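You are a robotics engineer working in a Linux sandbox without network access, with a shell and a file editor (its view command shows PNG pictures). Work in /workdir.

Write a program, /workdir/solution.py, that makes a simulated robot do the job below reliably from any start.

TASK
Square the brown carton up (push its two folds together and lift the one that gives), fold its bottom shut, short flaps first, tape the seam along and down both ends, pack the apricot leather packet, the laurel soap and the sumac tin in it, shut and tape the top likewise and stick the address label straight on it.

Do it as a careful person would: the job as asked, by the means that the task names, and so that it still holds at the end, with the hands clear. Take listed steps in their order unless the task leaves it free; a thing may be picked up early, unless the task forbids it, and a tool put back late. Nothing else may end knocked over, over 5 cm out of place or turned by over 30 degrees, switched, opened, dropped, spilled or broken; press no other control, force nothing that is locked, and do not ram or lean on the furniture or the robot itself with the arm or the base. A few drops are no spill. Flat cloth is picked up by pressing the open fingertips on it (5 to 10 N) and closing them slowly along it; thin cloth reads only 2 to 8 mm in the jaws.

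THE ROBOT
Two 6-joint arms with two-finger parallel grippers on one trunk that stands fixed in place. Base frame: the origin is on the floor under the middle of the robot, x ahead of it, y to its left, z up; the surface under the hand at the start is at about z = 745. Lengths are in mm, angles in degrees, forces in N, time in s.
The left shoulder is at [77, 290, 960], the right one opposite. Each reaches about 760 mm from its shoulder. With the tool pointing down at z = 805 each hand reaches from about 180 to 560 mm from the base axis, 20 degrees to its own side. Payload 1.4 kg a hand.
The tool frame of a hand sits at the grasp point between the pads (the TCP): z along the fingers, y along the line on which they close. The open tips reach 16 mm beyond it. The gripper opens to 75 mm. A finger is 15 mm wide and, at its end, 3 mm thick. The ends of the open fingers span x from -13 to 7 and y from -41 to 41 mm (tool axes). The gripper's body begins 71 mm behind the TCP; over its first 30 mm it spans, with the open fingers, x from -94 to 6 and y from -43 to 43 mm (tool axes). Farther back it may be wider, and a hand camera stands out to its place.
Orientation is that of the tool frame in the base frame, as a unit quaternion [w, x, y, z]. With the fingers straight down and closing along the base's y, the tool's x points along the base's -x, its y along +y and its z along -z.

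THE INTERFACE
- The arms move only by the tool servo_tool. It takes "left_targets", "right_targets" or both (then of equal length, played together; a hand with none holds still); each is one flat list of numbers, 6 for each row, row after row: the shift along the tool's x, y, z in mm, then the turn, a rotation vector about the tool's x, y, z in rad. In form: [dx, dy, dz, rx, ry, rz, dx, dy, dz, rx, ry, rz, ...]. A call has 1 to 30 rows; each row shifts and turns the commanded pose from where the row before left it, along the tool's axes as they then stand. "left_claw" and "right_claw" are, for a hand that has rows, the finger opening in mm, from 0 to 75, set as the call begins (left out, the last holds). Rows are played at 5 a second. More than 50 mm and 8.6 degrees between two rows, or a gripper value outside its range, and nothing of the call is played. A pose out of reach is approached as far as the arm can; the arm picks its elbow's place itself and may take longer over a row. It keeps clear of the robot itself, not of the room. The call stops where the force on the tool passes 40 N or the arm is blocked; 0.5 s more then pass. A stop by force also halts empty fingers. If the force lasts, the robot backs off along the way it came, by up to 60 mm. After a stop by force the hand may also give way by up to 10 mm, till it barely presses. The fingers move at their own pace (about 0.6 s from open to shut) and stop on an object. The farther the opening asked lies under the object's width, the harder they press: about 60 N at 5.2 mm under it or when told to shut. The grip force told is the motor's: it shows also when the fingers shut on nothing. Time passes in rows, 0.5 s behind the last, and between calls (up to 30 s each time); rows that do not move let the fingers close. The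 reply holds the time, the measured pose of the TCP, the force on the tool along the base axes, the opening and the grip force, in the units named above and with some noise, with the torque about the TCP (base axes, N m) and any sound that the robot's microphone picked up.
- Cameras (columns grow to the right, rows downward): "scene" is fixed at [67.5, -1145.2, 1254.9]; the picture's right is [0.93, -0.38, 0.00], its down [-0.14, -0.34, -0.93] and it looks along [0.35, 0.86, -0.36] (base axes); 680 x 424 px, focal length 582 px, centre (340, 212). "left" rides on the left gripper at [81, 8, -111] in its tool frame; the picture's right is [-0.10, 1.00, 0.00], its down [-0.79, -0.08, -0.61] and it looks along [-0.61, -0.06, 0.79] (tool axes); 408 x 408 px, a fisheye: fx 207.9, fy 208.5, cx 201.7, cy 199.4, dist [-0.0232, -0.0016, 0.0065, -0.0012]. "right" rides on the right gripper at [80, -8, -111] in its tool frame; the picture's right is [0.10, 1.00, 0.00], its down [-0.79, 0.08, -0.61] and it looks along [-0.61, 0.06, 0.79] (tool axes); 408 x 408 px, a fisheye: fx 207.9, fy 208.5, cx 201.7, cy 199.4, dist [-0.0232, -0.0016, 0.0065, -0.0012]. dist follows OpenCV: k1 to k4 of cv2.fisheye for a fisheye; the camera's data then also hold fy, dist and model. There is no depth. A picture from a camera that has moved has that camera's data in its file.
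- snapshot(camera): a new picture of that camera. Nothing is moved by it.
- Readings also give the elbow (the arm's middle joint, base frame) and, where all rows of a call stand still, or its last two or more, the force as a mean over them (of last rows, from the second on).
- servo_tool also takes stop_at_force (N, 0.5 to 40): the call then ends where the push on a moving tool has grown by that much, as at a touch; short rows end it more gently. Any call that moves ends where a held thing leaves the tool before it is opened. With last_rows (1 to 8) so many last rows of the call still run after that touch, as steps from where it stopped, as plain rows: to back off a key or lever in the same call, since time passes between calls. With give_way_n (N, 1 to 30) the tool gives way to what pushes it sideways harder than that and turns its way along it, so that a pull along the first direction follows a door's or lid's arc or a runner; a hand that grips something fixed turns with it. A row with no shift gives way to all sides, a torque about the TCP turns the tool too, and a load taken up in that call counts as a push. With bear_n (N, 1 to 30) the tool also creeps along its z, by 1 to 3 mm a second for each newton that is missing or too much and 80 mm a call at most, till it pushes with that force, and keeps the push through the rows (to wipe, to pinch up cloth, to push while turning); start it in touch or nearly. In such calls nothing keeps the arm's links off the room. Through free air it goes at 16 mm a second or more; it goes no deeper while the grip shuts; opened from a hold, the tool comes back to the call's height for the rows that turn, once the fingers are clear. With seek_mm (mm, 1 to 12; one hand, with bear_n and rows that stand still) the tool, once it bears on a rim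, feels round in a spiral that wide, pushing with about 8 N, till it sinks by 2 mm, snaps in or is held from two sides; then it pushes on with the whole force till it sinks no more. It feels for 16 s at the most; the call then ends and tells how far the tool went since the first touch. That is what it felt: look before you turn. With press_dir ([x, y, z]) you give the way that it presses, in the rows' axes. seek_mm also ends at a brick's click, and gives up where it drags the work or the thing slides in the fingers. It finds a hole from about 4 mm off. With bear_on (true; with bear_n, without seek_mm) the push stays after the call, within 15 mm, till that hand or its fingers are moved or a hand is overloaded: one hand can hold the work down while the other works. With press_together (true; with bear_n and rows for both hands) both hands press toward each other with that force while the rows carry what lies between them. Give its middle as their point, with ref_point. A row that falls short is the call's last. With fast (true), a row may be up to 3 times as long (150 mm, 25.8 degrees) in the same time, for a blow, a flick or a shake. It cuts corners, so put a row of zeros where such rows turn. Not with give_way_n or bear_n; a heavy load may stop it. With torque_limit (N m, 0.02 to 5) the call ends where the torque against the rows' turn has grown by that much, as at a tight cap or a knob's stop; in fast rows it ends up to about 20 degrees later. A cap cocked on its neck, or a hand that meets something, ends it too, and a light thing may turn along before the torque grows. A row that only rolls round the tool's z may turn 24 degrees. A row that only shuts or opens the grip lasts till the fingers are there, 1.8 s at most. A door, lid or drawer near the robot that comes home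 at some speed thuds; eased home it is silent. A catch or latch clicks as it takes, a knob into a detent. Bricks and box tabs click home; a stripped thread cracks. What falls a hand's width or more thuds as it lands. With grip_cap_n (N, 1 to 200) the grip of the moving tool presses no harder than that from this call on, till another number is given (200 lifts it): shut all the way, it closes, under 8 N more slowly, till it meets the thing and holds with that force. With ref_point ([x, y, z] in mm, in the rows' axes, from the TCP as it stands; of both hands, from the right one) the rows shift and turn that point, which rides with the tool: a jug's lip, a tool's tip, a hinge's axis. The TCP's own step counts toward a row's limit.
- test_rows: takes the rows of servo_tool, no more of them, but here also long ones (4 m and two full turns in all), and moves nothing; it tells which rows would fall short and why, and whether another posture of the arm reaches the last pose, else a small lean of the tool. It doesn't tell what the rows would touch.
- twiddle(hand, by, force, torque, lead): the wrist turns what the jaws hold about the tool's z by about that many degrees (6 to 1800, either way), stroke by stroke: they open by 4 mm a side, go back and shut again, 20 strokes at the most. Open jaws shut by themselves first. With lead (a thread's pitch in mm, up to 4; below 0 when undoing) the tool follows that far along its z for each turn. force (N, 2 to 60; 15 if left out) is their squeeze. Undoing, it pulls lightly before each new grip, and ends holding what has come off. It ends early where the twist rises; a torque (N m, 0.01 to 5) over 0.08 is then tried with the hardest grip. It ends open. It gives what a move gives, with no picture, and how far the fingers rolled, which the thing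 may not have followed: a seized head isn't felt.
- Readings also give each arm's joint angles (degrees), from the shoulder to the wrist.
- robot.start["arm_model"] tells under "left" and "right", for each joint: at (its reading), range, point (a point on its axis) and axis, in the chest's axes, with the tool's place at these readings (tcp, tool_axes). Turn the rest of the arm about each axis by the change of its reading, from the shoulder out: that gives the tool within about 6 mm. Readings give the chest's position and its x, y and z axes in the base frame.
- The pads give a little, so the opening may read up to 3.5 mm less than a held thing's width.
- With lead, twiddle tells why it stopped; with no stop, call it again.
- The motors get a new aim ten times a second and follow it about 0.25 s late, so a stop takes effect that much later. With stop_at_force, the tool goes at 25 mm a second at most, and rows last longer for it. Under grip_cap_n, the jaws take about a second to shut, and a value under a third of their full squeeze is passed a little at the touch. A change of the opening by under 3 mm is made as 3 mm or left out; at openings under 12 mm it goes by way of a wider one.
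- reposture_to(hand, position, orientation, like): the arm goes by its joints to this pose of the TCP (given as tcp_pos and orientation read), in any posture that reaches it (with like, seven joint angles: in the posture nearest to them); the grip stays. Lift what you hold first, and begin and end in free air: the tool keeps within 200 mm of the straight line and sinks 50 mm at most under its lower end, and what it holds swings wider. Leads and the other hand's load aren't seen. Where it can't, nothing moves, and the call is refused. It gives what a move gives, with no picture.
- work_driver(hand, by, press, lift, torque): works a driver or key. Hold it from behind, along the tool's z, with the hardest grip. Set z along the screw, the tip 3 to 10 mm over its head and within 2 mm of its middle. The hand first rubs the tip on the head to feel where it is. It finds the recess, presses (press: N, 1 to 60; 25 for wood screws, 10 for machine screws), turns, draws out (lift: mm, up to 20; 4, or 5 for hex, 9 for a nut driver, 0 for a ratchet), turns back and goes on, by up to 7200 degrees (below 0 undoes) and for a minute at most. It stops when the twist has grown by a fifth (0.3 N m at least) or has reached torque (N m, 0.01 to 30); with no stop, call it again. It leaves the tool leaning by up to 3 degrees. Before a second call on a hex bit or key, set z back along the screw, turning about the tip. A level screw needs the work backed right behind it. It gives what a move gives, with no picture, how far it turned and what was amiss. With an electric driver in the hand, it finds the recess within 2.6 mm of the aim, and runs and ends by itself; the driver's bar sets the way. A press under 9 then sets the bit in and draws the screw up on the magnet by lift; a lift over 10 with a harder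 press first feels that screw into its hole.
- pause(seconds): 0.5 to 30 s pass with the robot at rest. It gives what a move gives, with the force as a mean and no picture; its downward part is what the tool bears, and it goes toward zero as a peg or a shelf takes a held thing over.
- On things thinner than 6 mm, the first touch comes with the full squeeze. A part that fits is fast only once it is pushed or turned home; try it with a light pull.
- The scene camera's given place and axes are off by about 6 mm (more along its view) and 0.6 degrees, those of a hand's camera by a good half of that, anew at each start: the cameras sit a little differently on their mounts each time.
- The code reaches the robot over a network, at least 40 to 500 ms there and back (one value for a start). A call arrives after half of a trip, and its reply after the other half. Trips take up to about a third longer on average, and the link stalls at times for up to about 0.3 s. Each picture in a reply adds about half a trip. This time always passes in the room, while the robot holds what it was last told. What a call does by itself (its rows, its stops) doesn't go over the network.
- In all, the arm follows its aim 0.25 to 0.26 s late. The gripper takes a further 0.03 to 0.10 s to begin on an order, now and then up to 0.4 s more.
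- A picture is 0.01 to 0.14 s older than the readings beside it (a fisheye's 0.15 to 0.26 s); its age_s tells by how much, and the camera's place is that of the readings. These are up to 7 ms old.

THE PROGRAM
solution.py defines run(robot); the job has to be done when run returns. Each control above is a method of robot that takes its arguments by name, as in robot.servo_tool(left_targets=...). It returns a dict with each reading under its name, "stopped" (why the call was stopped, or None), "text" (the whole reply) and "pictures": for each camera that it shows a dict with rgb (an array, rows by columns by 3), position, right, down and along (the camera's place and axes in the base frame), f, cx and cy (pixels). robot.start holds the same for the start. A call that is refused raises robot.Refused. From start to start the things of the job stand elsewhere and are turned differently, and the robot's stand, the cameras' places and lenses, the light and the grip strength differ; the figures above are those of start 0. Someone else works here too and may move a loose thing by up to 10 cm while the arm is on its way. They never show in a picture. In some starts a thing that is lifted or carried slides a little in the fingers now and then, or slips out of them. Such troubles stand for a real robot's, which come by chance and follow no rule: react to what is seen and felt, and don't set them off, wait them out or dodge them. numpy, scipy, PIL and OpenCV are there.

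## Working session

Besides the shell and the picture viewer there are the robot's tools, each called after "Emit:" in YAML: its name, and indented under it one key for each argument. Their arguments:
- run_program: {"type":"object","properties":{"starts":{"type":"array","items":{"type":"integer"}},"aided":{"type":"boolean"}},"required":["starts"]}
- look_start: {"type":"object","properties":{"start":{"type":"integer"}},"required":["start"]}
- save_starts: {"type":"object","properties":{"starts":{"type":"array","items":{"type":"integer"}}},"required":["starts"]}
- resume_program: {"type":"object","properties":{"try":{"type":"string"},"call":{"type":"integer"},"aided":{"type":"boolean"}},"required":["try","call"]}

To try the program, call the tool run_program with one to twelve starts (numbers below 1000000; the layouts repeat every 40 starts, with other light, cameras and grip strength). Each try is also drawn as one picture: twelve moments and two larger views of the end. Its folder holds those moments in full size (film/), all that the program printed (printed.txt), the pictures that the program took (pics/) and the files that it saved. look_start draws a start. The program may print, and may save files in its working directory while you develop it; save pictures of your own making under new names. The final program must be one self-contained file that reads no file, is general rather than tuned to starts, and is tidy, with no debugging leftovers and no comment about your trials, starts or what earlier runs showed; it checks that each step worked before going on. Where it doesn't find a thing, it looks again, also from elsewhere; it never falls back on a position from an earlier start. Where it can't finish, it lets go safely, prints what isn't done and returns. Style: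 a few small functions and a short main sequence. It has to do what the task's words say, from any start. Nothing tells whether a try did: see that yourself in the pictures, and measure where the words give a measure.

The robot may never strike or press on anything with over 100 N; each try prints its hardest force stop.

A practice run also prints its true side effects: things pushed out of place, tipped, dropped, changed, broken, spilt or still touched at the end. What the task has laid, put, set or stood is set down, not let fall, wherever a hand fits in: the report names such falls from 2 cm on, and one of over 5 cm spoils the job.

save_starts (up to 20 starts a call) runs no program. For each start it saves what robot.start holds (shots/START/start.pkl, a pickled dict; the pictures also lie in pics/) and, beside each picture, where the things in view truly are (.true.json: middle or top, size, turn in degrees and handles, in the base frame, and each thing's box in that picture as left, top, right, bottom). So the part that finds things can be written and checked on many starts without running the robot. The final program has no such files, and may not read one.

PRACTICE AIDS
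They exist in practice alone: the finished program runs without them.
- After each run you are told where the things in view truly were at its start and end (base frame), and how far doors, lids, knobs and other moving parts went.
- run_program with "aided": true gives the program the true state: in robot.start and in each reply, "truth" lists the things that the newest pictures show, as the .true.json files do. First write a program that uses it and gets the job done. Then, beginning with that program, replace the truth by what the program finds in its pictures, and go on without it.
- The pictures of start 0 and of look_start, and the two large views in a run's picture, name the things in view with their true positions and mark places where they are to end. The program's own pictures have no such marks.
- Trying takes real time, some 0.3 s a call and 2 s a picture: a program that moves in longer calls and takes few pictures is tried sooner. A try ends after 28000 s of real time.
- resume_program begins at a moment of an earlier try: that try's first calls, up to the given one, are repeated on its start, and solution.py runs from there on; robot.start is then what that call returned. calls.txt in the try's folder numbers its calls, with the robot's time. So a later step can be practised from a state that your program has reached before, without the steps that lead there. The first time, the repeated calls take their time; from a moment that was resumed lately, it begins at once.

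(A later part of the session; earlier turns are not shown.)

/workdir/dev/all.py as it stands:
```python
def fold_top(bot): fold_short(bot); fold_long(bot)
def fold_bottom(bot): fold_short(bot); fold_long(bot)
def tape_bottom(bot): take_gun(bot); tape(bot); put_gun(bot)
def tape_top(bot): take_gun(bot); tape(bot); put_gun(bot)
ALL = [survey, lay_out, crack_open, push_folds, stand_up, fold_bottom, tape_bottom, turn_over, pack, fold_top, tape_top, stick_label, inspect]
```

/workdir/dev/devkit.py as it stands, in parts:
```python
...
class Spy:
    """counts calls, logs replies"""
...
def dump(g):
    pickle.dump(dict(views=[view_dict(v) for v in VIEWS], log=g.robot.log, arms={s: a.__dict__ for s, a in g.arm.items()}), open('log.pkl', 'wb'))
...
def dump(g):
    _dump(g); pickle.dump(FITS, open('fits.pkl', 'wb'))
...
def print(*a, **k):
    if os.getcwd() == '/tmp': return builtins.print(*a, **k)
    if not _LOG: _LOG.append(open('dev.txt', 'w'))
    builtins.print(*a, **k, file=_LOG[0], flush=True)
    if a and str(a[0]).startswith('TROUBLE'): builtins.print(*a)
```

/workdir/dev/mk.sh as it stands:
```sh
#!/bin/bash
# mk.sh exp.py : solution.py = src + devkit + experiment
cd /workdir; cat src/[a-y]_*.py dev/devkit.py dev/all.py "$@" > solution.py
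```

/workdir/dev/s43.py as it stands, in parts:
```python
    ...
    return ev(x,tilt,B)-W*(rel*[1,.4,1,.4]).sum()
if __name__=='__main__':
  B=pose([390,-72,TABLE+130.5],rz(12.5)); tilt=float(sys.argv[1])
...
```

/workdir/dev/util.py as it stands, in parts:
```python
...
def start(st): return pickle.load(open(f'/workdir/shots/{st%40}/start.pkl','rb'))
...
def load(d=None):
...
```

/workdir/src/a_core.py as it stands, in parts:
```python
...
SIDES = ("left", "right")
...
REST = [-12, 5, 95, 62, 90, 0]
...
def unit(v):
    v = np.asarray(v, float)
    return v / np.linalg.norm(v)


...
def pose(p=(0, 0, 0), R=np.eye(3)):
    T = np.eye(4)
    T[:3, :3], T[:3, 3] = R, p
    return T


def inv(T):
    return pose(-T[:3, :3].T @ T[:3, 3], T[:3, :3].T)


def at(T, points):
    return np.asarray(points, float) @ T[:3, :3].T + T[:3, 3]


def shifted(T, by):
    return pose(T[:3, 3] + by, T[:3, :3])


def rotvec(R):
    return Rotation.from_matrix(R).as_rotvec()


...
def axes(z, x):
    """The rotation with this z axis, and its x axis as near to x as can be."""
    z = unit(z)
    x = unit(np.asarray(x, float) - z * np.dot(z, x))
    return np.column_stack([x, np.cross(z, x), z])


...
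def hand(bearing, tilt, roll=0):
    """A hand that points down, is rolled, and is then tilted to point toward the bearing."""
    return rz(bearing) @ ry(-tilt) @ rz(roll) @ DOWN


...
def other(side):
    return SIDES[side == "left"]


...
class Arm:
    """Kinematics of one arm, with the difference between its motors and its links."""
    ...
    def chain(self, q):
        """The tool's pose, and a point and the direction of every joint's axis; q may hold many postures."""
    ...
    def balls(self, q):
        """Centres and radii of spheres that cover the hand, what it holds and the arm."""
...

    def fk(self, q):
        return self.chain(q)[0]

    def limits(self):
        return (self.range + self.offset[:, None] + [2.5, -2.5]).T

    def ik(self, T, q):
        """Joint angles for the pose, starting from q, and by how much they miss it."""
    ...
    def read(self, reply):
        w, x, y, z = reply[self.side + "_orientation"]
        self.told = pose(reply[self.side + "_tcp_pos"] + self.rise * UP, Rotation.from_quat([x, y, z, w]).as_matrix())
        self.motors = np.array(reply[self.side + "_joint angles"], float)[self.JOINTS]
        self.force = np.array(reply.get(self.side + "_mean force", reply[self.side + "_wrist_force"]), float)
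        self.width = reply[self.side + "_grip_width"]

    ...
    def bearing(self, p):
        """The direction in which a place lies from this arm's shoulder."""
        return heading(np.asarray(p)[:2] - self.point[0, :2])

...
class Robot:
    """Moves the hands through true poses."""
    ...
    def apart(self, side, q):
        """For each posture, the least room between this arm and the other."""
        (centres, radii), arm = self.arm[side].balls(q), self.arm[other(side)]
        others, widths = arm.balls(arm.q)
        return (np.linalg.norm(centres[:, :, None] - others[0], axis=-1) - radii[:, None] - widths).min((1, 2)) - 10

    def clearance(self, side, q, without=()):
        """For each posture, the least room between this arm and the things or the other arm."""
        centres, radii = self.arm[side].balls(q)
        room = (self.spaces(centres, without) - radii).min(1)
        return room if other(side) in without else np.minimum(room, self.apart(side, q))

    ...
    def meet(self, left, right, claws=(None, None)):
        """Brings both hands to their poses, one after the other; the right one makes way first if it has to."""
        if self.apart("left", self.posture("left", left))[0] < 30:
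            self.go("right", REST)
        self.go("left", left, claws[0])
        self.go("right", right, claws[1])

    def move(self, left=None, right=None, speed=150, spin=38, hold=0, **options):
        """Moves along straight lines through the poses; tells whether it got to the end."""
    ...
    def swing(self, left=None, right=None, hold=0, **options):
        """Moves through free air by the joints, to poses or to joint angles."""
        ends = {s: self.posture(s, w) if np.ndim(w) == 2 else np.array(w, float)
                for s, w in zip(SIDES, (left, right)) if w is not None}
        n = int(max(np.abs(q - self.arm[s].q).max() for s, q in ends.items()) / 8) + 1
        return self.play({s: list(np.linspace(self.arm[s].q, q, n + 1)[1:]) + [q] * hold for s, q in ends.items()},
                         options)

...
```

```bash
cd /workdir/runs && for s in 3; do echo "== $s"; sed -n '/checkpoint push_folds/,$p' 082_start$s/dev.txt | cut -c1-420; done; for s in 12 13 14 31; do echo "== $s"; sed -n '/checkpoint turn_over/,$p' 082_start$s/dev.txt | grep -vE "^(tin|soap|packet)|gripped|fit \[[0-9]*(, [0-9]*)?\]" | cut -c1-420; done
```

```text
== 3
checkpoint push_folds at call 137
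137  l [319. -71. 979.] e[-0.  1. -1.] a0 P[ 0.  -0.   0.2] w0 r [ 392. -251.  996.] e[-0. -1. -1.] a1 P[ 0.3  0.2 -0.5] w0
     B88 L92 R92
grip 2.9
      fit [152, 154, 156, 158] [-3.3  0.9 -0.5  1.4 -2.1  0.9  3.8  0.4  2.5] 0.4
checkpoint stand_up at call 158
158  l [ 325.   15. 1108.] e[-1.  2.  3.] a0 P[ 0.5 -0.4 -0.8] w40 r [ 305. -124. 1102.] e[ 1.  1. -2.] a1 P[ 0.  -0.3  0.3] w0
     B91 Bb-23 C[ 413 -141  876]y13t90 L89 R89
11:-1/-7 26:-15/-11 41:-1/-14 56:2/-3 71:-12/5 86:-8/3 101:-6/2 116:-2/2 131:-0/1 146:0/-0 161:1/0 166:1/2 166:-1/1 182 free l [462. -67. 874.] e[-4. -2. -4.] a1 P[-0.2  0.5  0.5] w2 r [429. -75. 975.] e[-0. -1. -2.] a0 P[-0.1 -0.   0.7] w0
     C[ 406 -143  877]y13t90 Lb4 Rb98
14:6/-8   call 194 STOP ['right hand out of reach, approached as far as the arm can: row 2 (row 2: the arm would meet the other arm; short by 8.0 mm and 1.0 degrees)']
26:0/-10   call 195 STOP ['right hand out of reach, approached as far as the arm can: row 1 (row 1: the arm would meet the other arm; short by 8.0 mm and 0.0 degrees)']
41:-4/-7   call 196 STOP ['right hand out of reach, approached as far as the arm can: row 1 (row 1: the arm would meet the other arm; short by 7.0 mm and 0.0 degrees)']
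56:-5/-6   call 197 STOP ['right hand out of reach, approached as far as the arm can: row 1 (row 1: the arm would meet the other arm; short by 7.0 mm and 0.0 degrees)']
71:-7/-4   call 198 STOP ['right hand out of reach, approached as far as the arm can: row 1 (row 1: the arm would meet the other arm; short by 9.0 mm and 1.0 degrees)']
86:-7/-2 101:-2/-59 116:-8/-57 131:-8/-56 146:-10/-56 158:-13/-54 158:-13/-55 208 free l [345. -67. 881.] e[27.  6. -2.] a5 P[-1.6 -2.1 -3.1] w3 r [326. -71. 984.] e[-21.  -5.   3.] a5 P[ 3.4  0.3 -1.5] w0
     B88 Bt0 C[ 450 -123  878]y18t90 Ft0 L92 Lb39 R92
12:4/-4 26:13/-7 32:15/-8 34:16/-11 37:18/-11 37:17/-10 38:19/-7 38:19/-6 38:20/-4 38:20/-3 38:20/-1 38:20/-0 38:21/1 38:20/0 38:21/2 38:20/1 38:21/2 38:20/1 38:21/2 38:20/1 38:21/1 38:20/-0 38:20/1 38:19/1 38:20/1 38:20/1 TROUBLE the right flap does not fold ['fold_bottom', 'fold_long', 'bend']
239 trouble l [402. -74. 967.] e[  2.  26. -14.] a6 P[ -0.1 -13.9  -1.6] w3 r [ 403. -102.  994.] e[ 3. -3. 12.] a2 P[ 2.6 13.2 -5.9] w51
     Bb-11 Bt8 C[ 422 -111  890]y15t96 Fb4 Ft-1 Lb22
== 12
checkpoint turn_over at call 354
354  l [ 364.    9. 1034.] e[-1.  1.  1.] a0 P[-0.  -0.1  0.1] w34 r [ 345. -120. 1032.] e[ 1.  0. -2.] a0 P[-0.1 -0.1  0.1] w67
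     acket[452 385 760]y-163t0
372 in l [434. -95. 788.] e[-2.  4. -1.] a0 P[-0.3  0.5  1.6] w50 r [ 380. -370. 1000.] e[ 1. -2.  0.] a0 P[ 0.2  0.3 -0.7] w67
     Lb92 acket[ 454 -102  773]y-166t18
376 out l [433. -83. 999.] e[1. 1. 1.] a1 P[-1.8  3.   3.6] w61 r [ 381. -370. 1000.] e[ 1. -2.  0.] a0 P[ 0.3  0.3 -1. ] w67
     Rb90 acket[ 454 -103  762]y-166t0
      soap[ 398 -344  766]y-82t0
394 in l [ 380.  371. 1000.] e[-0.  4.  0.] a0 P[ 0.3 -0.4 -0.8] w61 r [418. -40. 789.] e[ 1. -0.  0.] a0 P[-0.3  0.3 -0.5] w58
      soap[440 -47 786]y-76t14 Lb90 Rt0
398 out l [ 380.  371. 1000.] e[-0.  4.  0.] a0 P[ 0.3 -0.4 -0.8] w61 r [420. -53. 999.] e[-0. -2.  1.] a0 P[-0.2 -0.1  0.7] w69
      soap[447 -40 765]y-73t0 Lt-1 Rt-1 acket[ 455 -107  762]y-165t0
     c tin[ 499 -336  763]y-86t0
416 in l [ 380.  372. 1000.] e[-0.  4.  0.] a0 P[ 0.3 -0.5 -0.6] w61 r [479. -23. 788.] e[0. 0. 2.] a0 P[ 0.1  0.2 -0.6] w53
     c tin[501 -30 783]y-46t14
420 out l [ 380.  372. 1000.] e[-0.  4.  0.] a0 P[ 0.3 -0.5 -0.6] w61 r [457. -41. 995.] e[ 1.  0. -1.] a0 P[-0.2 -0.2  0.3] w64
     acket[ 455 -108  762]y-166t0 c tin[499 -29 765]y-47t0
      fit [422, 424, 427, 429] [-0.7  1.   0.1 -0.3 -0.1  0.7 -1.2  0.6 -0.1] 0.43
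0.43298164407038353 [429.8 -64.2 806. ] 14.705291754983529
checkpoint pack at call 429
429  l [379. 369. 998.] e[-1.  2. -1.] a0 P[-0.2 -0.2  0.9] w61 r [ 337. -119. 1035.] e[-2. -2. -0.] a0 P[ 0.2  0.3 -0.2] w64
13:-4/-6 28:-15/-8 43:-2/-4 58:-2/1 73:-6/2 88:-6/1 103:-6/-0 118:-2/1 133:-1/2 148:1/3 163:4/4 166:3/3 166:0/2 454 free l [508. -61. 808.] e[-3. -3.  0.] a1 P[ 0.9 -0.1 -0.6] w3 r [475. -70. 905.] e[ 1.  0. -1.] a0 P[ 0.2  0.2 -0.7] w0
      soap[443 -43 765]y-73t0 Bt0 C[ 464 -149  802]y-167t90 Ft0 Lt95 Rt2 acket[ 452 -111  762]y-166t0 c tin[495 -31 765]y-46t0
12:13/-8 18:18/-11 18:14/-10 21:20/-13 21:16/-12 23:20/-13 23:19/-13 23:20/-13 23:18/-13 23:19/-13 23:18/-13 24:20/-14 24:17/-12 24:20/-14 24:18/-13 24:20/-14 24:18/-13 24:20/-14 24:18/-13 24:20/-14 24:18/-13 24:19/-14 24:18/-13 25:20/-14 25:17/-13 25:21/-14 TROUBLE the near flap does not fold ['fold_top', 'fold_short', 'bend']
492 trouble l [379. -61. 902.] e[ 27.  11. -11.] a5 P[-9.5 -6.6 -2.1] w3 r [346. -82. 909.] e[ -7. -10.  -4.] a3 P[ 9.1  8.2 -5.3] w0
      soap[473 -16 765]y-66t0 Bt3 C[ 504 -119  802]y-160t90 acket[489 -82 762]y-159t0 c tin[522   2 765]y-40t0
== 13
checkpoint turn_over at call 370
370  l [ 364.    8. 1035.] e[-2.  0.  1.] a0 P[ 0.5 -0.1 -1. ] w34 r [ 345. -120. 1032.] e[ 1.  1. -1.] a0 P[ 0.5  0.4 -0.8] w67
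     Bt1
     acket[554 328 760]y111t0
388 in l [ 435. -102.  785.] e[-1.  3. -1.] a0 P[-0.3  0.4  1.5] w50 r [ 381. -369. 1000.] e[ 1. -0. -1.] a0 P[-0.2  0.1  0.5] w67
     Lb93 acket[ 437 -110  776]y14t17
392 out l [430. -88. 997.] e[-1.  1.  1.] a0 P[ 0.2 -0.1  0.1] w61 r [ 381. -369. 1000.] e[ 1. -1. -1.] a0 P[-0.2  0.2  0.5] w67
     Rb90 acket[ 437 -111  763]y14t0
      soap[ 343 -356  766]y-84t0
411 in l [ 378.  369. 1002.] e[-2.  1.  1.] a0 P[ 0.1 -0.2  0.2] w61 r [420. -45. 789.] e[3. 1. 2.] a1 P[-0.4 -0.3  0.4] w46
      soap[421 -49 787]y-166t15 Lb90 Rt-2
415 out l [ 378.  369. 1002.] e[-2.  1.  1.] a0 P[ 0.1 -0.3  0.3] w61 r [419. -57. 995.] e[-1.  1. -0.] a0 P[-0.1 -0.5  0.8] w57
      soap[425 -40 765]y-163t0 Lt-1 acket[ 437 -111  762]y14t0
     c tin[ 448 -347  763]y-88t0
432 in l [ 377.  369. 1002.] e[-2.  1.  1.] a0 P[ 0.1 -0.3  0.3] w61 r [478. -28. 785.] e[-0.  1.  2.] a0 P[ 0.  -0.1 -0.1] w52
     Rt-1 c tin[481 -32 781]y-48t13
436 out l [ 377.  369. 1002.] e[-2.  1.  1.] a0 P[ 0.1 -0.3  0.3] w61 r [457. -46. 993.] e[-0.  1. -1.] a0 P[-0.  -0.2  0.2] w64
      soap[425 -40 765]y-165t0 C[ 451 -148  802]y-167t90 Rt-2 acket[ 438 -110  762]y14t0 c tin[481 -28 765]y-49t0
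      fit [438, 440, 443, 445] [ 1.   1.5 -0.3 -0.   0.1 -0.  -3.1 -0.   0.6] 0.48
0.48181232129638724 [431.9 -69.2 803.7] 14.188255142797766
checkpoint pack at call 445
445  l [ 379.  369. 1001.] e[-1.  1. -0.] a0 P[-0.4 -0.3  1.1] w61 r [ 336. -122. 1033.] e[-3. -0.  0.] a0 P[ 0.1 -0.2  0.5] w64
11:-5/-4 26:-18/-8 41:-3/-4 56:-4/1 71:-7/2 86:-6/-1 101:-5/-2 116:-2/-1 131:1/-2 146:1/-1 161:0/-1 166:2/3 166:1/3 471 free l [515. -60. 805.] e[-1. -1.  0.] a0 P[ 0.5 -0.1 -0.4] w2 r [480. -71. 903.] e[-0.  0. -0.] a0 P[ 0.2  0.1 -0.4] w0
      soap[423 -41 765]y-164t0 C[ 450 -149  802]y-167t90 Ft0 Lt97 Rt1 acket[ 436 -111  762]y14t0 c tin[479 -30 765]y-49t0
12:3/-6 27:9/-18 35:12/-22 42:9/-18 51:10/-18 58:10/-19 66:12/-19 72:14/-20   call 492 STOP ['left hand out of reach, approached as far as the arm can: row 1 (row 1: the arm would meet the other arm; short by 9.0 mm and 2.0 degrees)', 'right hand out of reach, approached as far as the arm can: row 1 (row 1: the arm would meet the other arm; short by 7.0 mm and 1.0 degrees)']
76:13/-21 81:14/-21   call 494 STOP ['left hand out of reach, approached as far as the arm can: row 1 (row 1: the arm would meet the other arm; short by 15.0 mm and 4.0 degrees)', 'right hand out of reach, approached as far as the arm can: row 1 (row 1: the arm would meet the other arm; short by 9.0 mm and 2.0 degrees)']
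85:13/-21 90:17/-21 91:16/-23 93:14/-20 96:16/-23 98:15/-20 101:16/-21 103:16/-20 105:15/-21 108:17/-20 109:17/-21 110:-8/-9 125:-19/-1 140:-16/4 155:-9/7 158:-4/5 TROUBLE the near flap does not fold ['fold_top', 'fold_short', 'bend']
510 trouble l [368. -80. 806.] e[10.  0. -3.] a1 P[ 0.2 -0.3 -2.2] w2 r [356. -84. 803.] e[-1. -4. -6.] a1 P[-2.1 -0.7  1.1] w0
      soap[433 -38 765]y-163t0 B92 Bt2 C[ 461 -145  802]y-165t90 L88 R88 Rt162 acket[ 447 -108  762]y15t0 c tin[488 -25 765]y-48t0
== 14
checkpoint turn_over at call 371
371  l [ 364.    9. 1035.] e[-1.  1.  2.] a0 P[ 0.6 -0.3 -1.1] w35 r [ 344. -119. 1033.] e[-1.  2. -0.] a0 P[-0.4 -0.9  1.5] w67
     acket[402 394 760]y-171t0
389 in l [433. -99. 784.] e[-3.  3. -1.] a1 P[-0.2  0.8  2.3] w50 r [ 381. -367. 1004.] e[1. 1. 1.] a0 P[ 0.4 -0.2 -1.7] w67
     Lb91 acket[450 -92 776]y-165t18
393 out l [431. -85. 997.] e[-1.  2.  3.] a0 P[-0.1  0.2  0.1] w61 r [ 381. -367. 1004.] e[1. 1. 2.] a0 P[ 0.5 -0.2 -2. ] w67
     Rb90 Rt0 acket[450 -93 762]y-165t0
411 in l [ 377.  369. 1003.] e[-3.  1.  1.] a0 P[ 0.2 -0.2  0.2] w61 r [423. -38. 789.] e[6. 4. 4.] a1 P[-0.5 -0.2 -0.8] w46
      soap[433 -29 786]y-165t15 Lb90 Lt-0
415 out l [ 377.  369. 1003.] e[-3.  1.  1.] a0 P[ 0.1 -0.2  0.6] w61 r [ 419.  -51. 1000.] e[-1.  3.  5.] a1 P[ 0.4 -0.1 -0.6] w57
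      soap[439 -22 767]y-162t4 Lt-1
     c tin[ 462 -363  763]y-93t0
  call 431 STOP stopped in row 4 (right hand): the held thing left the tool; the commanded pose is now the measured one
what the right hand held has slipped out
     c tin[ 446 -357  763]y-87t0
449 in l [ 381.  368. 1002.] e[ 1.  0. -0.] a0 P[ 0.2  0.1 -0.6] w61 r [481. -25. 787.] e[2. 0. 4.] a1 P[ 0.3  0.5 -1.2] w53
      soap[438 -22 767]y-162t4 c tin[493 -13 778]y-72t6
453 out l [ 381.  368. 1002.] e[ 2.  0. -0.] a0 P[ 0.1  0.1 -0.6] w61 r [457. -46. 993.] e[ 0. -2.  0.] a0 P[ 0.2  0.4 -0.5] w64
      soap[434 -20 767]y-166t4 C[ 463 -132  802]y-165t90 acket[450 -92 762]y-167t0 c tin[492 -12 765]y-72t0
      fit [455, 457, 460, 463] [ 0.3  2.9 -0.7  0.5  0.6 -0.6 -3.7 -0.5  2.2] 0.46
0.4629310635275976 [431.1 -64.8 802.9] 13.616440992454306
checkpoint pack at call 463
463  l [ 381.  369. 1001.] e[ 1.  1. -2.] a0 P[-0.5 -0.2  1.2] w61 r [ 380.  -94. 1056.] e[-1. -1.  3.] a0 P[ 0.3  0.6 -1.4] w64
9:4/8 23:23/-0 23:20/4 23:21/-0 23:15/2 26:25/-3 26:21/-1 26:24/-2 26:20/-1 26:24/-3 26:22/-2 26:23/-2 26:21/-1 26:24/-2 26:21/-1 26:24/-1 26:20/-0 26:25/-1 26:21/0 26:23/-0 26:21/1 26:24/0 26:21/1 26:23/-0 26:20/2 26:24/0 TROUBLE the far flap does not fold ['fold_top', 'fold_short', 'bend']
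498 trouble l [ 521. -102.  954.] e[ -5. -37.  41.] a8 P[7.3 0.7 1.1] w3 r [539. -67. 924.] e[13. -2. 11.] a3 P[-12.    1.4  -1.5] w0
      soap[429 -75 765]y-166t0 B92 Bt22 C[ 456 -190  802]y-167t90 L88 Lt3 R88 Rt2 acket[ 443 -148  762]y-167t0 c tin[489 -68 765]y-73t0
== 31
checkpoint turn_over at call 374
374  l [ 365.    7. 1035.] e[-0. -1.  2.] a1 P[0.1 0.1 0.1] w34 r [ 344. -122. 1032.] e[-0. -1. -2.] a0 P[ 0.4  0.5 -0.8] w67
     C[ 466 -152  802]y-168t90
     acket[342 208 760]y-15t0 eeder[387 373 787]y-15t0
394 in l [ 438. -101.  785.] e[-2.  3. -0.] a1 P[ 0.4 -0.9 -0.8] w50 r [ 381. -368. 1001.] e[1. 0. 2.] a0 P[ 0.8 -0.1 -2.6] w67
     Lb90 Rb90 acket[ 447 -114  770]y12t17
398 out l [434. -89. 994.] e[-2. -1.  1.] a0 P[ 0.4 -0.2 -0.1] w60 r [ 381. -368. 1001.] e[ 1. -0.  2.] a0 P[ 0.8 -0.2 -2.6] w67
     acket[ 448 -115  762]y12t0
      soap[ 378 -314  766]y-92t0
415 in l [379. 368. 997.] e[-1. -0. -3.] a0 P[-0.6 -0.1  2. ] w60 r [423. -45. 788.] e[ 2. -1.  3.] a1 P[-0.5  0.  -0.3] w46
      soap[438 -51 786]y-167t15 Rt-2 acket[ 447 -115  762]y13t0
419 out l [379. 368. 997.] e[-1. -0. -2.] a0 P[-0.6 -0.1  2. ] w60 r [423. -59. 996.] e[-2. -3.  2.] a0 P[-0.   0.4 -0.3] w56
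      soap[445 -44 767]y-164t4 C[ 465 -152  802]y-168t90 Lt-1
     c tin[ 483 -325  763]y-97t0
437 in l [379. 368. 997.] e[-2.  0. -2.] a0 P[-0.5 -0.2  2.2] w60 r [485. -29. 784.] e[ 2. -1.  2.] a1 P[-0.7 -0.1 -0.1] w53
      soap[444 -44 767]y-165t4 c tin[499 -37 781]y-57t13
441 out l [379. 368. 997.] e[-2.  0. -2.] a0 P[-0.5 -0.3  2.2] w60 r [461. -47. 991.] e[ 0. -2. -1.] a0 P[-0.1  0.2 -0.1] w64
      soap[441 -44 765]y-167t0 C[ 466 -152  802]y-168t90 acket[ 448 -115  762]y12t0 c tin[498 -35 765]y-58t0
      fit [443, 445, 448, 450] [ 0.3  1.   0.   0.3  0.  -0.6 -1.6 -0.1  0.2] 0.48
0.4786166436868943 [435.1 -68.8 802.4] 13.970012371476667
checkpoint pack at call 450
450  l [380. 368. 997.] e[-0.  0. -2.] a0 P[-0.2 -0.1  0.9] w60 r [ 341. -122. 1031.] e[-2. -1. -0.] a0 P[ 0.4  0.5 -0.7] w64
TROUBLE the near flap is not between the fingers ['fold_top', 'fold_short', 'hold_flap']
457 trouble l [336. -78. 941.] e[ 16. -17.  35.] a8 P[ 0.1 -1.5 -6.3] w0 r [ 379. -370. 1000.] e[-1. -2.  0.] a0 P[ 0.4  0.2 -0.8] w64
      soap[445 -95 765]y-155t0 Bt6 C[ 492 -196  802]y-155t90 Rt-1 acket[ 466 -163  762]y25t0 c tin[499 -74 765]y-46t0
```

```bash
cd /workdir && cat > dev/e41.py <<'E'
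def run(robot):
    g = Robot(Spy(robot)); L, R = g.arm['left'], g.arm['right']; rng = np.random.default_rng(int(abs(robot.start['left_tcp_pos'][1]) * 10)); out = []
    g.swing(left=REST, right=REST, hold=2)
    def gapq(ql, qr):
        (a, ra), (b, rb) = L.balls(ql), R.balls(qr); return (np.linalg.norm(a[:, :, None] - b[:, None], axis=-1) - ra[:, None] - rb).min((1, 2))
    def rand(arm, p):
        for _ in range(6):
            T = pose(p, hand(arm.bearing(p) + rng.uniform(-70, 70), rng.uniform(0, 75), rng.uniform(-110, 110)))
            q, m = arm.ik(T, np.array([20, 10, 90, 50, 90, 0.])); lo, hi = arm.limits()
            if m < 1 and np.minimum(q - lo, hi - q).min() > 8 and q[2] > 25: return q
    for w in (0, 75, 0, 40):
        g.move(left=L.goal, right=R.goal, left_claw=w, right_claw=w, hold=4); n = 0
        while n < 110:
            p = rng.uniform([250, -120, 880], [520, 120, 1100]); ql = rand(L, p)
            qr = rand(R, p + 200 * unit(rng.normal(0, 1, 3) + [0, -.8, 0]))
            if ql is None or qr is None: continue
            wl, wr = np.linspace(L.aim, ql, 9), np.linspace(R.aim, qr, 9)
            if gapq(np.linspace(L.aim, ql, 25), np.linspace(R.aim, qr, 25)).min() < 45: continue
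            if min(g.clearance(s, x, (other(s),)).min() for s, x in (('left', wl), ('right', wr))) < 25: continue
            (a, ra), (b, rb) = L.balls(ql), R.balls(qr); k = rng.integers(len(ra)) if rng.random() < .6 else rng.integers(12)
            d = unit(a[0, k] - b[0, rng.integers(len(rb) - 6)]); T0 = R.fk(qr); qs = [qr]; ok = False
            for i in range(20):
                q, m = R.ik(shifted(T0, d * 10 * (i + 1)), qs[-1]); qs.append(q)
                if m > 1 or g.clearance('right', q, ('left',))[0] < 20: break
                if gapq(ql, q)[0] < -12: ok = True; break
            if not ok: continue
            P = dict(left=[L.sent] + [L.fk(q) for q in wl[1:]] + [L.fk(ql)] * (len(qs) - 1), right=[R.sent] + [R.fk(q) for q in wr[1:]] + [R.fk(q) for q in qs[1:]])
            call = {s + '_targets': [float(v) for A, B in zip(x, x[1:]) for D in [inv(A) @ B] for v in (*D[:3, 3], *rotvec(D[:3, :3]))] for s, x in P.items()}
            try: text = robot.test_rows(**call)['text']
            except robot.Refused as e: text = 'REFUSED ' + str(e)
            out.append(dict(w=w, ql=ql, qs=np.array(qs), text=text)); n += 1
    pickle.dump((out, {s: a.__dict__ for s, a in g.arm.items()}), open('meet.pkl', 'wb'))
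    for o in out[:3]: builtins.print(o['text'][:500])
E
dev/mk.sh dev/e41.py
```

```text
(no output)
```

Emit:
run_program:
  starts: [14,2]
  aided: true

```text
start 14: the program ran to its end; ended at 209 s after 445 calls; force stops 0; side effects: none; picture: runs/083_start14/film.png
truly, at the start (base frame, mm): apricot leather packet middle [402.0, 390.0, 760.0], turned -170.0 degrees; brown carton inside top [446.0, -24.0, 823.0], turned -90.0 degrees; laurel soap middle [360.0, -362.0, 766.0], turned -90.0 degrees; sumac tin middle [460.0, -366.0, 763.0], turned -94.0 degrees; address label middle [427.0, 255.0, 825.0], turned -170.0 degrees; brown carton back bottom flap middle [402.0, -174.0, 756.0], turned to 0.0 degrees (shut 90.0, open 0.0); brown carton right bottom flap middle [406.0, -209.0, 749.0], turned to -0.0 degrees (shut 90.0, open 0.0); brown carton left bottom flap middle [406.0, 11.0, 753.0], turned to 0.0 degrees (shut 90.0, open 0.0); label feeder middle [433.0, 222.0, 787.0], turned -170.0 degrees; brown carton front bottom flap middle [402.0, -24.0, 747.0], turned to 0.0 degrees (shut 90.0, open 0.0); brown carton back wall middle [496.0, -173.0, 756.0], turned to 178.0 degrees (shut 90.0, open 0.0); brown carton right wall middle [496.0, -209.0, 749.0], turned to 2.0 degrees (shut 90.0, open 0.0); brown carton left wall middle [495.0, 12.0, 753.0], turned to 2.0 degrees (shut 90.0, open 0.0); label tray middle [420.0, 297.0, 751.0], turned -170.0 degrees; brown carton back top flap middle [590.0, -173.0, 756.0], turned to 0.0 degrees (shut 90.0, open 0.0); brown carton right top flap middle [586.0, -208.0, 749.0], turned to -0.0 degrees (shut 90.0, open 0.0)
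truly, at the end (base frame, mm): apricot leather packet middle [402.0, 390.0, 760.0], turned -170.0 degrees; brown carton inside top [446.0, -24.0, 823.0], turned -90.0 degrees; laurel soap middle [360.0, -362.0, 766.0], turned -90.0 degrees; sumac tin middle [460.0, -366.0, 763.0], turned -94.0 degrees; address label middle [427.0, 255.0, 825.0], turned -170.0 degrees; red tape gun middle [416.0, -493.0, 779.0], turned -4.0 degrees; tape gun tray middle [420.0, -449.0, 751.0], turned -94.0 degrees; label tray middle [420.0, 297.0, 751.0], turned -170.0 degrees; label feeder middle [433.0, 222.0, 787.0], turned -170.0 degrees; balcony door left sash middle [589.0, 541.0, 1107.0], slid to 0.0 (shut 0.0, open 600.0); brown carton right bottom flap middle [406.0, -209.0, 749.0], turned to -0.0 degrees (shut 90.0, open 0.0); brown carton back bottom flap middle [402.0, -174.0, 756.0], turned to 0.0 degrees (shut 90.0, open 0.0); brown carton right wall middle [496.0, -209.0, 749.0], turned to 2.0 degrees (shut 90.0, open 0.0); brown carton back wall middle [496.0, -173.0, 756.0], turned to 178.0 degrees (shut 90.0, open 0.0); brown carton right top flap middle [586.0, -208.0, 749.0], turned to -0.0 degrees (shut 90.0, open 0.0); brown carton back top flap middle [590.0, -173.0, 756.0], turned to 0.0 degrees (shut 90.0, open 0.0)
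truly, parts that move: brown carton back bottom flap turns from 90 (shut) to 0 (open) degrees: 0 at the start, 0 to 0 on the way, 0 at the end; brown carton right bottom flap turns from 90 (shut) to 0 (open) degrees: -0 at the start, -0 to -0 on the way, -0 at the end; brown carton left bottom flap turns from 90 (shut) to 0 (open) degrees: 0 at the start, 0 to 0 on the way, 0 at the end; brown carton front bottom flap turns from 90 (shut) to 0 (open) degrees: 0 at the start, 0 to 0 on the way, 0 at the end; brown carton back wall turns from 90 (shut) to 0 (open) degrees: 178 at the start, 178 to 178 on the way, 178 at the end; brown carton right wall turns from 90 (shut) to 0 (open) degrees: 2 at the start, 2 to 2 on the way, 2 at the end; brown carton left wall turns from 90 (shut) to 0 (open) degrees: 2 at the start, 2 to 2 on the way, 2 at the end; brown carton back top flap turns from 90 (shut) to 0 (open) degrees: 0 at the start, 0 to 0 on the way, 0 at the end
right hand would fall short: row 18, 19 (row 18: the arm would meet the other arm; short by 8.0 mm and 0.0 degrees; another posture of the arm reaches the last pose)
every row is in reach
right hand would fall short: row 21, 22 (row 21: the arm would meet the other arm; short by 5.0 mm and 0.0 degrees; another posture of the arm reaches the last pose)

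start 2: the program ran to its end; ended at 206 s after 445 calls; force stops 0; side effects: none; picture: runs/083_start2/film.png
truly, at the start (base frame, mm): apricot leather packet middle [303.0, 278.0, 760.0], turned -106.0 degrees; brown carton inside top [369.0, -52.0, 823.0], turned -91.0 degrees; laurel soap middle [296.0, -395.0, 766.0], turned -81.0 degrees; sumac tin middle [396.0, -386.0, 763.0], turned -85.0 degrees; address label middle [436.0, 240.0, 825.0], turned -106.0 degrees; brown carton back bottom flap middle [321.0, -201.0, 756.0], turned to 0.0 degrees (shut 90.0, open 0.0); brown carton right bottom flap middle [324.0, -236.0, 749.0], turned to -0.0 degrees (shut 90.0, open 0.0); brown carton front bottom flap middle [324.0, -51.0, 747.0], turned to 0.0 degrees (shut 90.0, open 0.0); brown carton left bottom flap middle [329.0, -16.0, 753.0], turned to 0.0 degrees (shut 90.0, open 0.0); brown carton back wall middle [415.0, -203.0, 756.0], turned to 178.0 degrees (shut 90.0, open 0.0); brown carton right wall middle [414.0, -239.0, 749.0], turned to 2.0 degrees (shut 90.0, open 0.0); brown carton left wall middle [419.0, -18.0, 753.0], turned to 2.0 degrees (shut 90.0, open 0.0); brown carton back top flap middle [508.0, -206.0, 756.0], turned to 0.0 degrees (shut 90.0, open 0.0); label tray middle [395.0, 252.0, 751.0], turned -106.0 degrees; brown carton right top flap middle [504.0, -241.0, 749.0], turned to -0.0 degrees (shut 90.0, open 0.0); label feeder middle [468.0, 231.0, 787.0], turned -106.0 degrees
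truly, at the end (base frame, mm): apricot leather packet middle [303.0, 278.0, 760.0], turned -106.0 degrees; brown carton inside top [369.0, -52.0, 823.0], turned -91.0 degrees; laurel soap middle [296.0, -395.0, 766.0], turned -81.0 degrees; sumac tin middle [396.0, -386.0, 763.0], turned -85.0 degrees; address label middle [436.0, 240.0, 825.0], turned -106.0 degrees; balcony door left sash middle [539.0, 541.0, 1107.0], slid to 0.0 (shut 0.0, open 600.0); red tape gun middle [370.0, -518.0, 779.0], turned 5.0 degrees; tape gun tray middle [368.0, -473.0, 751.0], turned -85.0 degrees; label feeder middle [468.0, 231.0, 787.0], turned -106.0 degrees; label tray middle [395.0, 252.0, 751.0], turned -106.0 degrees; brown carton right wall middle [414.0, -239.0, 749.0], turned to 2.0 degrees (shut 90.0, open 0.0); brown carton right bottom flap middle [324.0, -236.0, 749.0], turned to -0.0 degrees (shut 90.0, open 0.0); brown carton back wall middle [415.0, -203.0, 756.0], turned to 178.0 degrees (shut 90.0, open 0.0); brown carton back bottom flap middle [321.0, -201.0, 756.0], turned to 0.0 degrees (shut 90.0, open 0.0); brown carton right top flap middle [504.0, -241.0, 749.0], turned to -0.0 degrees (shut 90.0, open 0.0); brown carton back top flap middle [508.0, -206.0, 756.0], turned to 0.0 degrees (shut 90.0, open 0.0)
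truly, parts that move: brown carton back bottom flap turns from 90 (shut) to 0 (open) degrees: 0 at the start, 0 to 0 on the way, 0 at the end; brown carton right bottom flap turns from 90 (shut) to 0 (open) degrees: -0 at the start, -0 to -0 on the way, -0 at the end; brown carton front bottom flap turns from 90 (shut) to 0 (open) degrees: 0 at the start, 0 to 0 on the way, 0 at the end; brown carton left bottom flap turns from 90 (shut) to 0 (open) degrees: 0 at the start, 0 to 0 on the way, 0 at the end; brown carton back wall turns from 90 (shut) to 0 (open) degrees: 178 at the start, 178 to 178 on the way, 178 at the end; brown carton right wall turns from 90 (shut) to 0 (open) degrees: 2 at the start, 2 to 2 on the way, 2 at the end; brown carton left wall turns from 90 (shut) to 0 (open) degrees: 2 at the start, 2 to 2 on the way, 2 at the end; brown carton back top flap turns from 90 (shut) to 0 (open) degrees: 0 at the start, 0 to 0 on the way, 0 at the end
every row is in reach
right hand would fall short: row 22 (row 22: the arm would meet the other arm; short by 9.0 mm and 0.0 degrees; another posture of the arm reaches the last pose)
every row is in reach
```

```bash
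cd /workdir/dev && cat > s48.py <<'E'
from util import *
import collections
def samples():
    S=[]
    for run in ('083_start14','083_start2'):
        out,arms=pickle.load(open(f'/workdir/runs/{run}/meet.pkl','rb')); A={}
        for s in SIDES: A[s]=Arm.__new__(Arm); A[s].__dict__.update(arms[s])
        for o in out:
            m=re.search(r'right hand would fall short[^(]*\(row (\d+): the arm would meet the other arm; short by ([\d.]+)',o['text'])
            if m and int(m[1])>8 and 'left hand' not in o['text']:
                k=int(m[1])-8; s=min(float(m[2])/10,1); S.append((A,o['w'],o['ql'],o['qs'][k]+s*(o['qs'][k-1]-o['qs'][k]),1,o))
            elif 'every row' in o['text']: S.append((A,o['w'],o['ql'],o['qs'][-1],0,o))
            else: S.append((A,o['w'],o['ql'],o['qs'][0],-1,o))
    return S
def pairs(A,w,ql,qr):
    for a in A.values(): a.width=w
    (a,ra),(b,rb)=A['left'].balls(ql),A['right'].balls(qr); return np.linalg.norm(a[0][:,None]-b[0],axis=-1)-ra[:,None]-rb
NAMES=['cam','stalk','stalk']+['cyl']*3+['body']*6+['fing']*12+['j5m','j4']+['fore']*6+['upper']*4
if __name__=='__main__':
  S=samples(); print(collections.Counter(s[4] for s in S))
  print(collections.Counter(re.sub(r'[\d.,]+ ?','',s[5]['text'])[:150] for s in S if s[4]<0).most_common(5))
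  G=collections.defaultdict(list)
  for A,w,ql,qr,hit,o in S:
    if hit<0: continue
    d=pairs(A,w,ql,qr); i,j=np.unravel_index(d.argmin(),d.shape)
    for n in {NAMES[i],NAMES[j]}: G[n+(str(w) if n=='fing' else ''),hit].append(d.min())
  for k in sorted(G): print(k,len(G[k]),np.percentile(G[k],[0,10,50,90,100]).round())
E
python3 s48.py
```

```text
Counter({0: 516, 1: 357, -1: 7})
[("right hand would fall short: row (row : the arm would meet the robot's body; short by mm and degrees; another posture of the arm reaches the last pose", 6), ('left hand would fall short: row (row : the arm would meet the other arm; short by mm and degrees; another posture of the arm reaches the last pose)\nri', 1)]
('body', 0) 359 [-21. -19. -15. -12. -12.]
('body', 1) 228 [-16. -10.   5.  28.  55.]
('cam', 0) 94 [-20. -19. -15. -12. -12.]
('cam', 1) 49 [-11.  -9.   2.  17.  38.]
('cyl', 0) 11 [-20. -19. -15. -13. -13.]
('cyl', 1) 62 [-11.  -9.   3.  17.  33.]
('fing0', 0) 113 [-21. -19. -15. -13. -12.]
('fing0', 1) 72 [-16. -10.   0.  19.  32.]
('fing40', 0) 101 [-20. -19. -15. -13. -12.]
('fing40', 1) 42 [-13.  -7.   8.  24.  33.]
('fing75', 0) 122 [-21. -18. -15. -12. -12.]
('fing75', 1) 46 [-15.  -7.   1.  25.  42.]
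('fore', 0) 1 [-15. -15. -15. -15. -15.]
('fore', 1) 5 [ 2. 12. 33. 48. 55.]
('j4', 1) 16 [ 5. 14. 17. 25. 47.]
('j5m', 0) 3 [-15. -15. -14. -14. -14.]
('j5m', 1) 119 [-11.  -1.  12.  33.  47.]
('stalk', 0) 15 [-20. -18. -14. -13. -12.]
('stalk', 1) 16 [-11. -10.  -1.   6.  26.]
('upper', 1) 1 [39. 39. 39. 39. 39.]
```

```bash
cd /workdir/dev && cat > s49.py <<'E'
from s48 import *
S=[s for s in samples() if s[4]>=0]
def frames(a,q):
    F,p,d=a.chain(q)
    def fr(o,z,x): return pose(o,axes(z,x))
    return [F,fr(p[4],F[:3,2],d[4]),fr(p[3],d[4],d[3]),fr(p[2],p[3]-p[2],d[2]),fr(p[1],p[2]-p[1],d[2])]
D=[]
for A,w,ql,qr,hit,o in S:
    D.append((frames(A['left'],ql),frames(A['right'],qr),w,hit))
    k=int(np.argmin(np.abs(o['qs']-qr).sum(1)))
    if k>=2: D.append((frames(A['left'],ql),frames(A['right'],o['qs'][k-2]),w,0))
FL,FR=np.array([d[0] for d in D]),np.array([d[1] for d in D]); W=np.array([d[2] for d in D])/2.; H=np.array([d[3] for d in D])>0
a=S[0][0]['left']; f=frames(a,S[0][2]); F,p,d=a.chain(S[0][2]); 
if __name__=='__main__': print([at(inv(f[0]),p[4]).round(),at(inv(f[0]),p[5]).round(),at(inv(f[1]),p[3]).round(),at(inv(f[2]),p[4]).round(),at(inv(f[3]),p[3]).round(),at(inv(f[4]),p[2]).round()])
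def gapsP(P,link,sgn):
    def world(Fr,m):
        c=np.broadcast_to(P[:,:3]*np.where(link[:,None]==0,[1,m,1],1),(len(W),len(P),3)).copy(); c[...,1]+=W[:,None]*sgn*m
        T=Fr[:,link]; return np.einsum('nkij,nkj->nki',T[...,:3,:3],c)+T[...,:3,3],T[...,:3,:3]
    (a,Ra),(b,Rb)=world(FL,1),world(FR,MIR); v=a[:,:,None]-b[:,None]; n=np.linalg.norm(v,axis=-1); return n-P[:,3,None]-P[:,3],v/n[...,None],Ra,Rb
MIR=-1
def train(P,link,sgn,iters=500,lr=1.,free=None):
    P=P.copy(); m=0*P; v2=0*P; N=np.arange(len(W))
    for it in range(iters):
        g,u,Ra,Rb=gapsP(P,link,sgn); t=max(4*(1-it/iters*1.3),.5); gm=g.min((1,2)); wgt=np.exp(-(g-gm[:,None,None])/t); wgt/=wgt.sum((1,2),keepdims=True)
        r=np.where(H,gm,np.minimum(gm,0)); e=np.clip(r,-4,4)[:,None,None]*wgt
        ga=np.einsum('nkij,nki->kj',Ra,(e[...,None]*u).sum(2)); gb=-np.einsum('nkij,nki->kj',Rb,(e[...,None]*u).sum(1))*np.where(link[:,None]==0,[1,MIR,1],1)
        G=np.c_[ga+gb,-(e.sum((0,2))+e.sum((0,1)))]; m=.9*m+.1*G; v2=.99*v2+.01*G**2
        P-=lr*(1-it/iters*.9)*m/(np.sqrt(v2/(1-.99**(it+1)))+3)*(1 if free is None else free)
    return P,r
if __name__=='__main__':
    P=[(0,0,81,8,-111,20),(0,0,30,0,-118,12),(0,0,-44,0,-100,35),(0,0,-44,0,-135,35),(0,0,-44,0,-166,40),(0,0,-44,0,-70,30)]+[(0,0,x,y,-72,24) for x in (-18,-73) for y in (-21,21)]
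    P+=[(0,k,x,k*y,z,r) for k in (-1,1) for x,y,z,r in ((-1,0,10,6),(-10,2,-22,13),(-30,6,-46,18))]
    P+=[(1,0,0,0,0,45),(1,0,30,0,0,40),(1,0,-30,0,0,40),(2,0,0,0,0,50),(2,0,0,0,35,40)]+[(3,0,0,0,z,45) for z in (50,100,150,200)]
    P=np.array(P,float); link,sgn=P[:,0].astype(int),P[:,1]
    Q,r=train(P[:,2:],link,sgn,300,1.2)
    print(np.c_[link,sgn,Q].round()); print('hit',np.percentile(r[H],[0,5,25,50,75,95,100]).round(),'free',np.percentile(r[~H],[0,1,3,10]).round())
    pickle.dump((Q,link,sgn),open('/tmp/q.pkl','wb'))
E
time python3 s49.py
```

```text
[array([ -83.,   -8., -166.]), array([ -44.,    0., -131.]), array([-40.,  28., -68.]), array([  0., -74.,  40.]), array([  0.,   0., 252.]), array([  0.,   0., 264.])]
[[   0.    0.   88.    7. -116.   10.]
 [   0.    0.   26.    2. -117.    9.]
 [   0.    0.  -45.    7. -106.   22.]
 [   0.    0.  -46.   -1. -148.   36.]
 [   0.    0.  -48.    1. -179.   36.]
 [   0.    0.  -31.   12.  -78.   14.]
 [   0.    0.  -11.  -34.  -72.    8.]
 [   0.    0.  -30.   23.  -73.   14.]
 [   0.    0.  -86.  -39.  -67.    7.]
 [   0.    0.  -87.   31.  -56.    5.]
 [   0.   -1.    9.   -2.    3.    4.]
 [   0.   -1.  -44.   -9.  -15.    3.]
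 [   0.   -1.   -2.  -18.  -40.    4.]
 [   0.    1.  -18.   10.    8.    0.]
 [   0.    1.  -19.  -18.  -14.   -1.]
 [   0.    1.  -28.   -4.  -54.    5.]
 [   1.    0.  -22.   -4.  -10.   37.]
 [   1.    0.   29.   -1.    3.   37.]
 [   1.    0.  -34.    6.    4.   29.]
 [   2.    0.   -1.    6.   -5.   52.]
 [   2.    0.  -10.    2.   60.   28.]
 [   3.    0.    3.   47.   27.   83.]
 [   3.    0.   -4.   27.   89.   43.]
 [   3.    0.  -10.   -7.  153.   28.]
 [   3.    0.   -6.   28.  205.   45.]]
hit [-13.  -6.  -2.   1.   4.  11.  22.] free [-11.  -5.  -2.   0.]
real	0m28.254s
user	0m27.908s
sys	0m0.516s
```

```bash
cd /workdir/dev && cat > s50.py <<'E'
from s49 import *
import s49
P=[(0,0,81,8,-111,20),(0,0,30,0,-118,12),(0,0,-44,0,-105,30),(0,0,-44,0,-135,33),(0,0,-44,0,-166,36),(0,0,-44,0,-190,30)]+[(0,0,x,y,z,12) for x in (-8,-44,-80) for y in (-30,30) for z in (-62,-90)]
P+=[(0,k,x,k*y,z,r) for k in (-1,1) for x,y,z,r in ((-1,0,10,5),(-10,2,-22,10),(-30,6,-46,12))]
P+=[(1,0,x,y,z,28) for x in (-25,25) for y in (-12,12) for z in (-12,12)]+[(2,0,0,0,z,40) for z in (-15,15)]+[(2,0,0,-40,40,30),(2,0,0,-10,60,25)]+[(3,0,0,60*(1-z/252),z,38) for z in (20,70,120,170,215,252)]
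P=np.array(P,float); link,sgn=P[:,0].astype(int),P[:,1]
for s49.MIR in (-1,1):
  Q,r=train(P[:,2:],link,sgn,400,.5)
  print(s49.MIR,'hit',np.percentile(r[H],[0,5,25,50,75,95,100]).round(),'free',np.percentile(r[~H],[0,1,3,10]).round())
  if s49.MIR<0: print(*[tuple(map(int,x)) for x in np.c_[link,sgn,Q].round()]); pickle.dump((Q,link,sgn),open('/tmp/q.pkl','wb'))
E
time python3 s50.py
```

```text
-1 hit [-13.  -4.  -1.   0.   2.   7.  30.] free [-14.  -2.  -1.   0.]
(0, 0, 90, 3, -116, 10) (0, 0, 29, -1, -111, 6) (0, 0, -29, 12, -118, 17) (0, 0, -51, -9, -149, 25) (0, 0, -42, 8, -167, 35) (0, 0, -42, -6, -192, 24) (0, 0, -5, -44, -57, 3) (0, 0, -9, -21, -97, 3) (0, 0, -20, 31, -69, 3) (0, 0, -13, 27, -96, 5) (0, 0, -49, -34, -69, 6) (0, 0, -41, -28, -107, 4) (0, 0, -42, 20, -63, 4) (0, 0, -48, 38, -109, 9) (0, 0, -92, -43, -58, 4) (0, 0, -81, -21, -92, 6) (0, 0, -93, 32, -52, 4) (0, 0, -91, 30, -100, 5) (0, -1, -3, -2, 13, 4) (0, -1, -38, -8, -16, 2) (0, -1, -25, -26, -61, 4) (0, 1, -14, 14, 3, 3) (0, 1, 14, -12, -24, 4) (0, 1, -52, 14, -31, 1) (1, 0, -19, -16, -18, 33) (1, 0, -28, -7, 22, 23) (1, 0, -38, 11, -11, 21) (1, 0, -38, 16, 4, 21) (1, 0, 30, -9, -4, 34) (1, 0, 38, -7, 13, 25) (1, 0, 38, 12, -5, 21) (1, 0, 33, 5, 6, 29) (2, 0, 0, 7, -6, 50) (2, 0, 1, -7, 1, 42) (2, 0, -1, -51, 39, 30) (2, 0, -20, -1, 72, 20) (3, 0, 6, 53, 22, 46) (3, 0, -22, 32, 48, 57) (3, 0, 17, 34, 105, 47) (3, 0, -10, 21, 172, 35) (3, 0, 4, 13, 224, 43) (3, 0, -7, 0, 247, 46)
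1 hit [-10.  -4.  -1.   0.   2.   7.  19.] free [-10.  -2.  -1.   0.]
real	3m10.870s
user	2m57.152s
sys	0m13.768s
```

```bash
cd /workdir && python3 - <<'E'
def sub(f,a,b,n=1):
    s=open(f).read(); assert s.count(a)>=1,(f,a); assert n==0 or s.count(a)==n,(f,a,s.count(a)); open(f,'w').write(s.replace(a,b))
sub('src/a_core.py','''    def fk(self, q):''','''    def hull(self, q):
        """Like balls, with the corners and motor housings that the servo keeps clear of the other arm."""
        (F, p, dirs), (centres, radii) = self.chain(np.atleast_2d(q)), self.balls(q)
        corners = np.array(list(itertools.product((-10, -85), (-35, 35), (-61, -97))))
        bow = np.cross(p[:, 3] - p[:, 2], dirs[:, 2]) / 4.5
        more = [corners @ F[:, :3, :3].transpose(0, 2, 1) + F[:, None, :3, 3], p[:, 3:4], (p[:, 3:4] + p[:, 4:5]) / 2,
                p[:, 4:5] + [[-28], [30]] * dirs[:, 4:5], np.linspace(p[:, 3], p[:, 2] + bow, 6, axis=1)[:, 1:]]
        return np.concatenate([centres, *more], 1), np.r_[radii, [10] * 8, 54, 42, 43, 43, [47] * 5]

    def fk(self, q):''')
sub('src/a_core.py','''        (centres, radii), arm = self.arm[side].balls(q), self.arm[other(side)]
        others, widths = arm.balls(arm.q)
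        return (np.linalg.norm(centres[:, :, None] - others[0], axis=-1) - radii[:, None] - widths).min((1, 2)) - 10''','''        (centres, radii), arm = self.arm[side].hull(q), self.arm[other(side)]
        others, widths = arm.hull(arm.q)
        return (np.linalg.norm(centres[:, :, None] - others[0], axis=-1) - radii[:, None] - widths).min((1, 2)) - 5''')
E
cd dev; cat > s42.py <<'E'
from s48 import *
S=samples(); N=NAMES+['corner']*8+['J4','J45','J5a','J5b']+['FORE']*5
G=collections.defaultdict(list)
for A,w,ql,qr,hit,o in S:
    if hit<0: continue
    for a in A.values(): a.width=w
    (a,ra),(b,rb)=A['left'].hull(ql),A['right'].hull(qr); d=np.linalg.norm(a[0][:,None]-b[0],axis=-1)-ra[:,None]-rb
    i,j=np.unravel_index(d.argmin(),d.shape); G['all',hit].append(d.min())
    if hit and d.min()>10: print(N[i],N[j],i,j,round(d.min()),w)
    for n in {N[i],N[j]}: G[n,hit].append(d.min())
for k in sorted(G):
    if k[1]: print(k,len(G[k]),np.percentile(G[k],[0,10,50,90,100]).round())
a=S[0][0]['left']; F,p,d=a.chain(S[0][2]); print(at(inv(pose(p[2],axes(p[3]-p[2],d[2]))),a.hull(S[0][2])[0][0,-1]))
E
python3 s42.py
```

```text
J5b FORE 47 50 20 0
J5b fing 47 23 15 75
corner J5a 40 46 16 75
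J5b FORE 47 51 33 0
J4 corner 44 42 12 75
upper J5a 32 46 18 0
fore J5a 30 46 23 0
('FORE', 1) 14 [-23. -20.  -8.  14.  33.]
('J4', 1) 45 [-15. -12.  -7.   1.  12.]
('J45', 1) 8 [-17. -15.  -7.  -5.  -3.]
('J5a', 1) 167 [-24. -18. -11.  -3.  23.]
('J5b', 1) 149 [-25. -19. -11.  -4.  33.]
('all', 1) 357 [-25. -17. -10.  -2.  33.]
('body', 1) 58 [-20. -16. -11.  -3.   5.]
('cam', 1) 28 [-22. -19. -13.  -7.   7.]
('corner', 1) 123 [-24. -17. -10.  -1.  16.]
('cyl', 1) 13 [-11. -10.  -6.  -4.  -1.]
('fing', 1) 80 [-17. -13.  -6.   1.  15.]
('fore', 1) 1 [23. 23. 23. 23. 23.]
('j5m', 1) 1 [-3. -3. -3. -3. -3.]
('stalk', 1) 7 [-16. -14. -11.  -6.  -4.]
('upper', 1) 1 [18. 18. 18. 18. 18.]
[ 0. 56.  0.]
```

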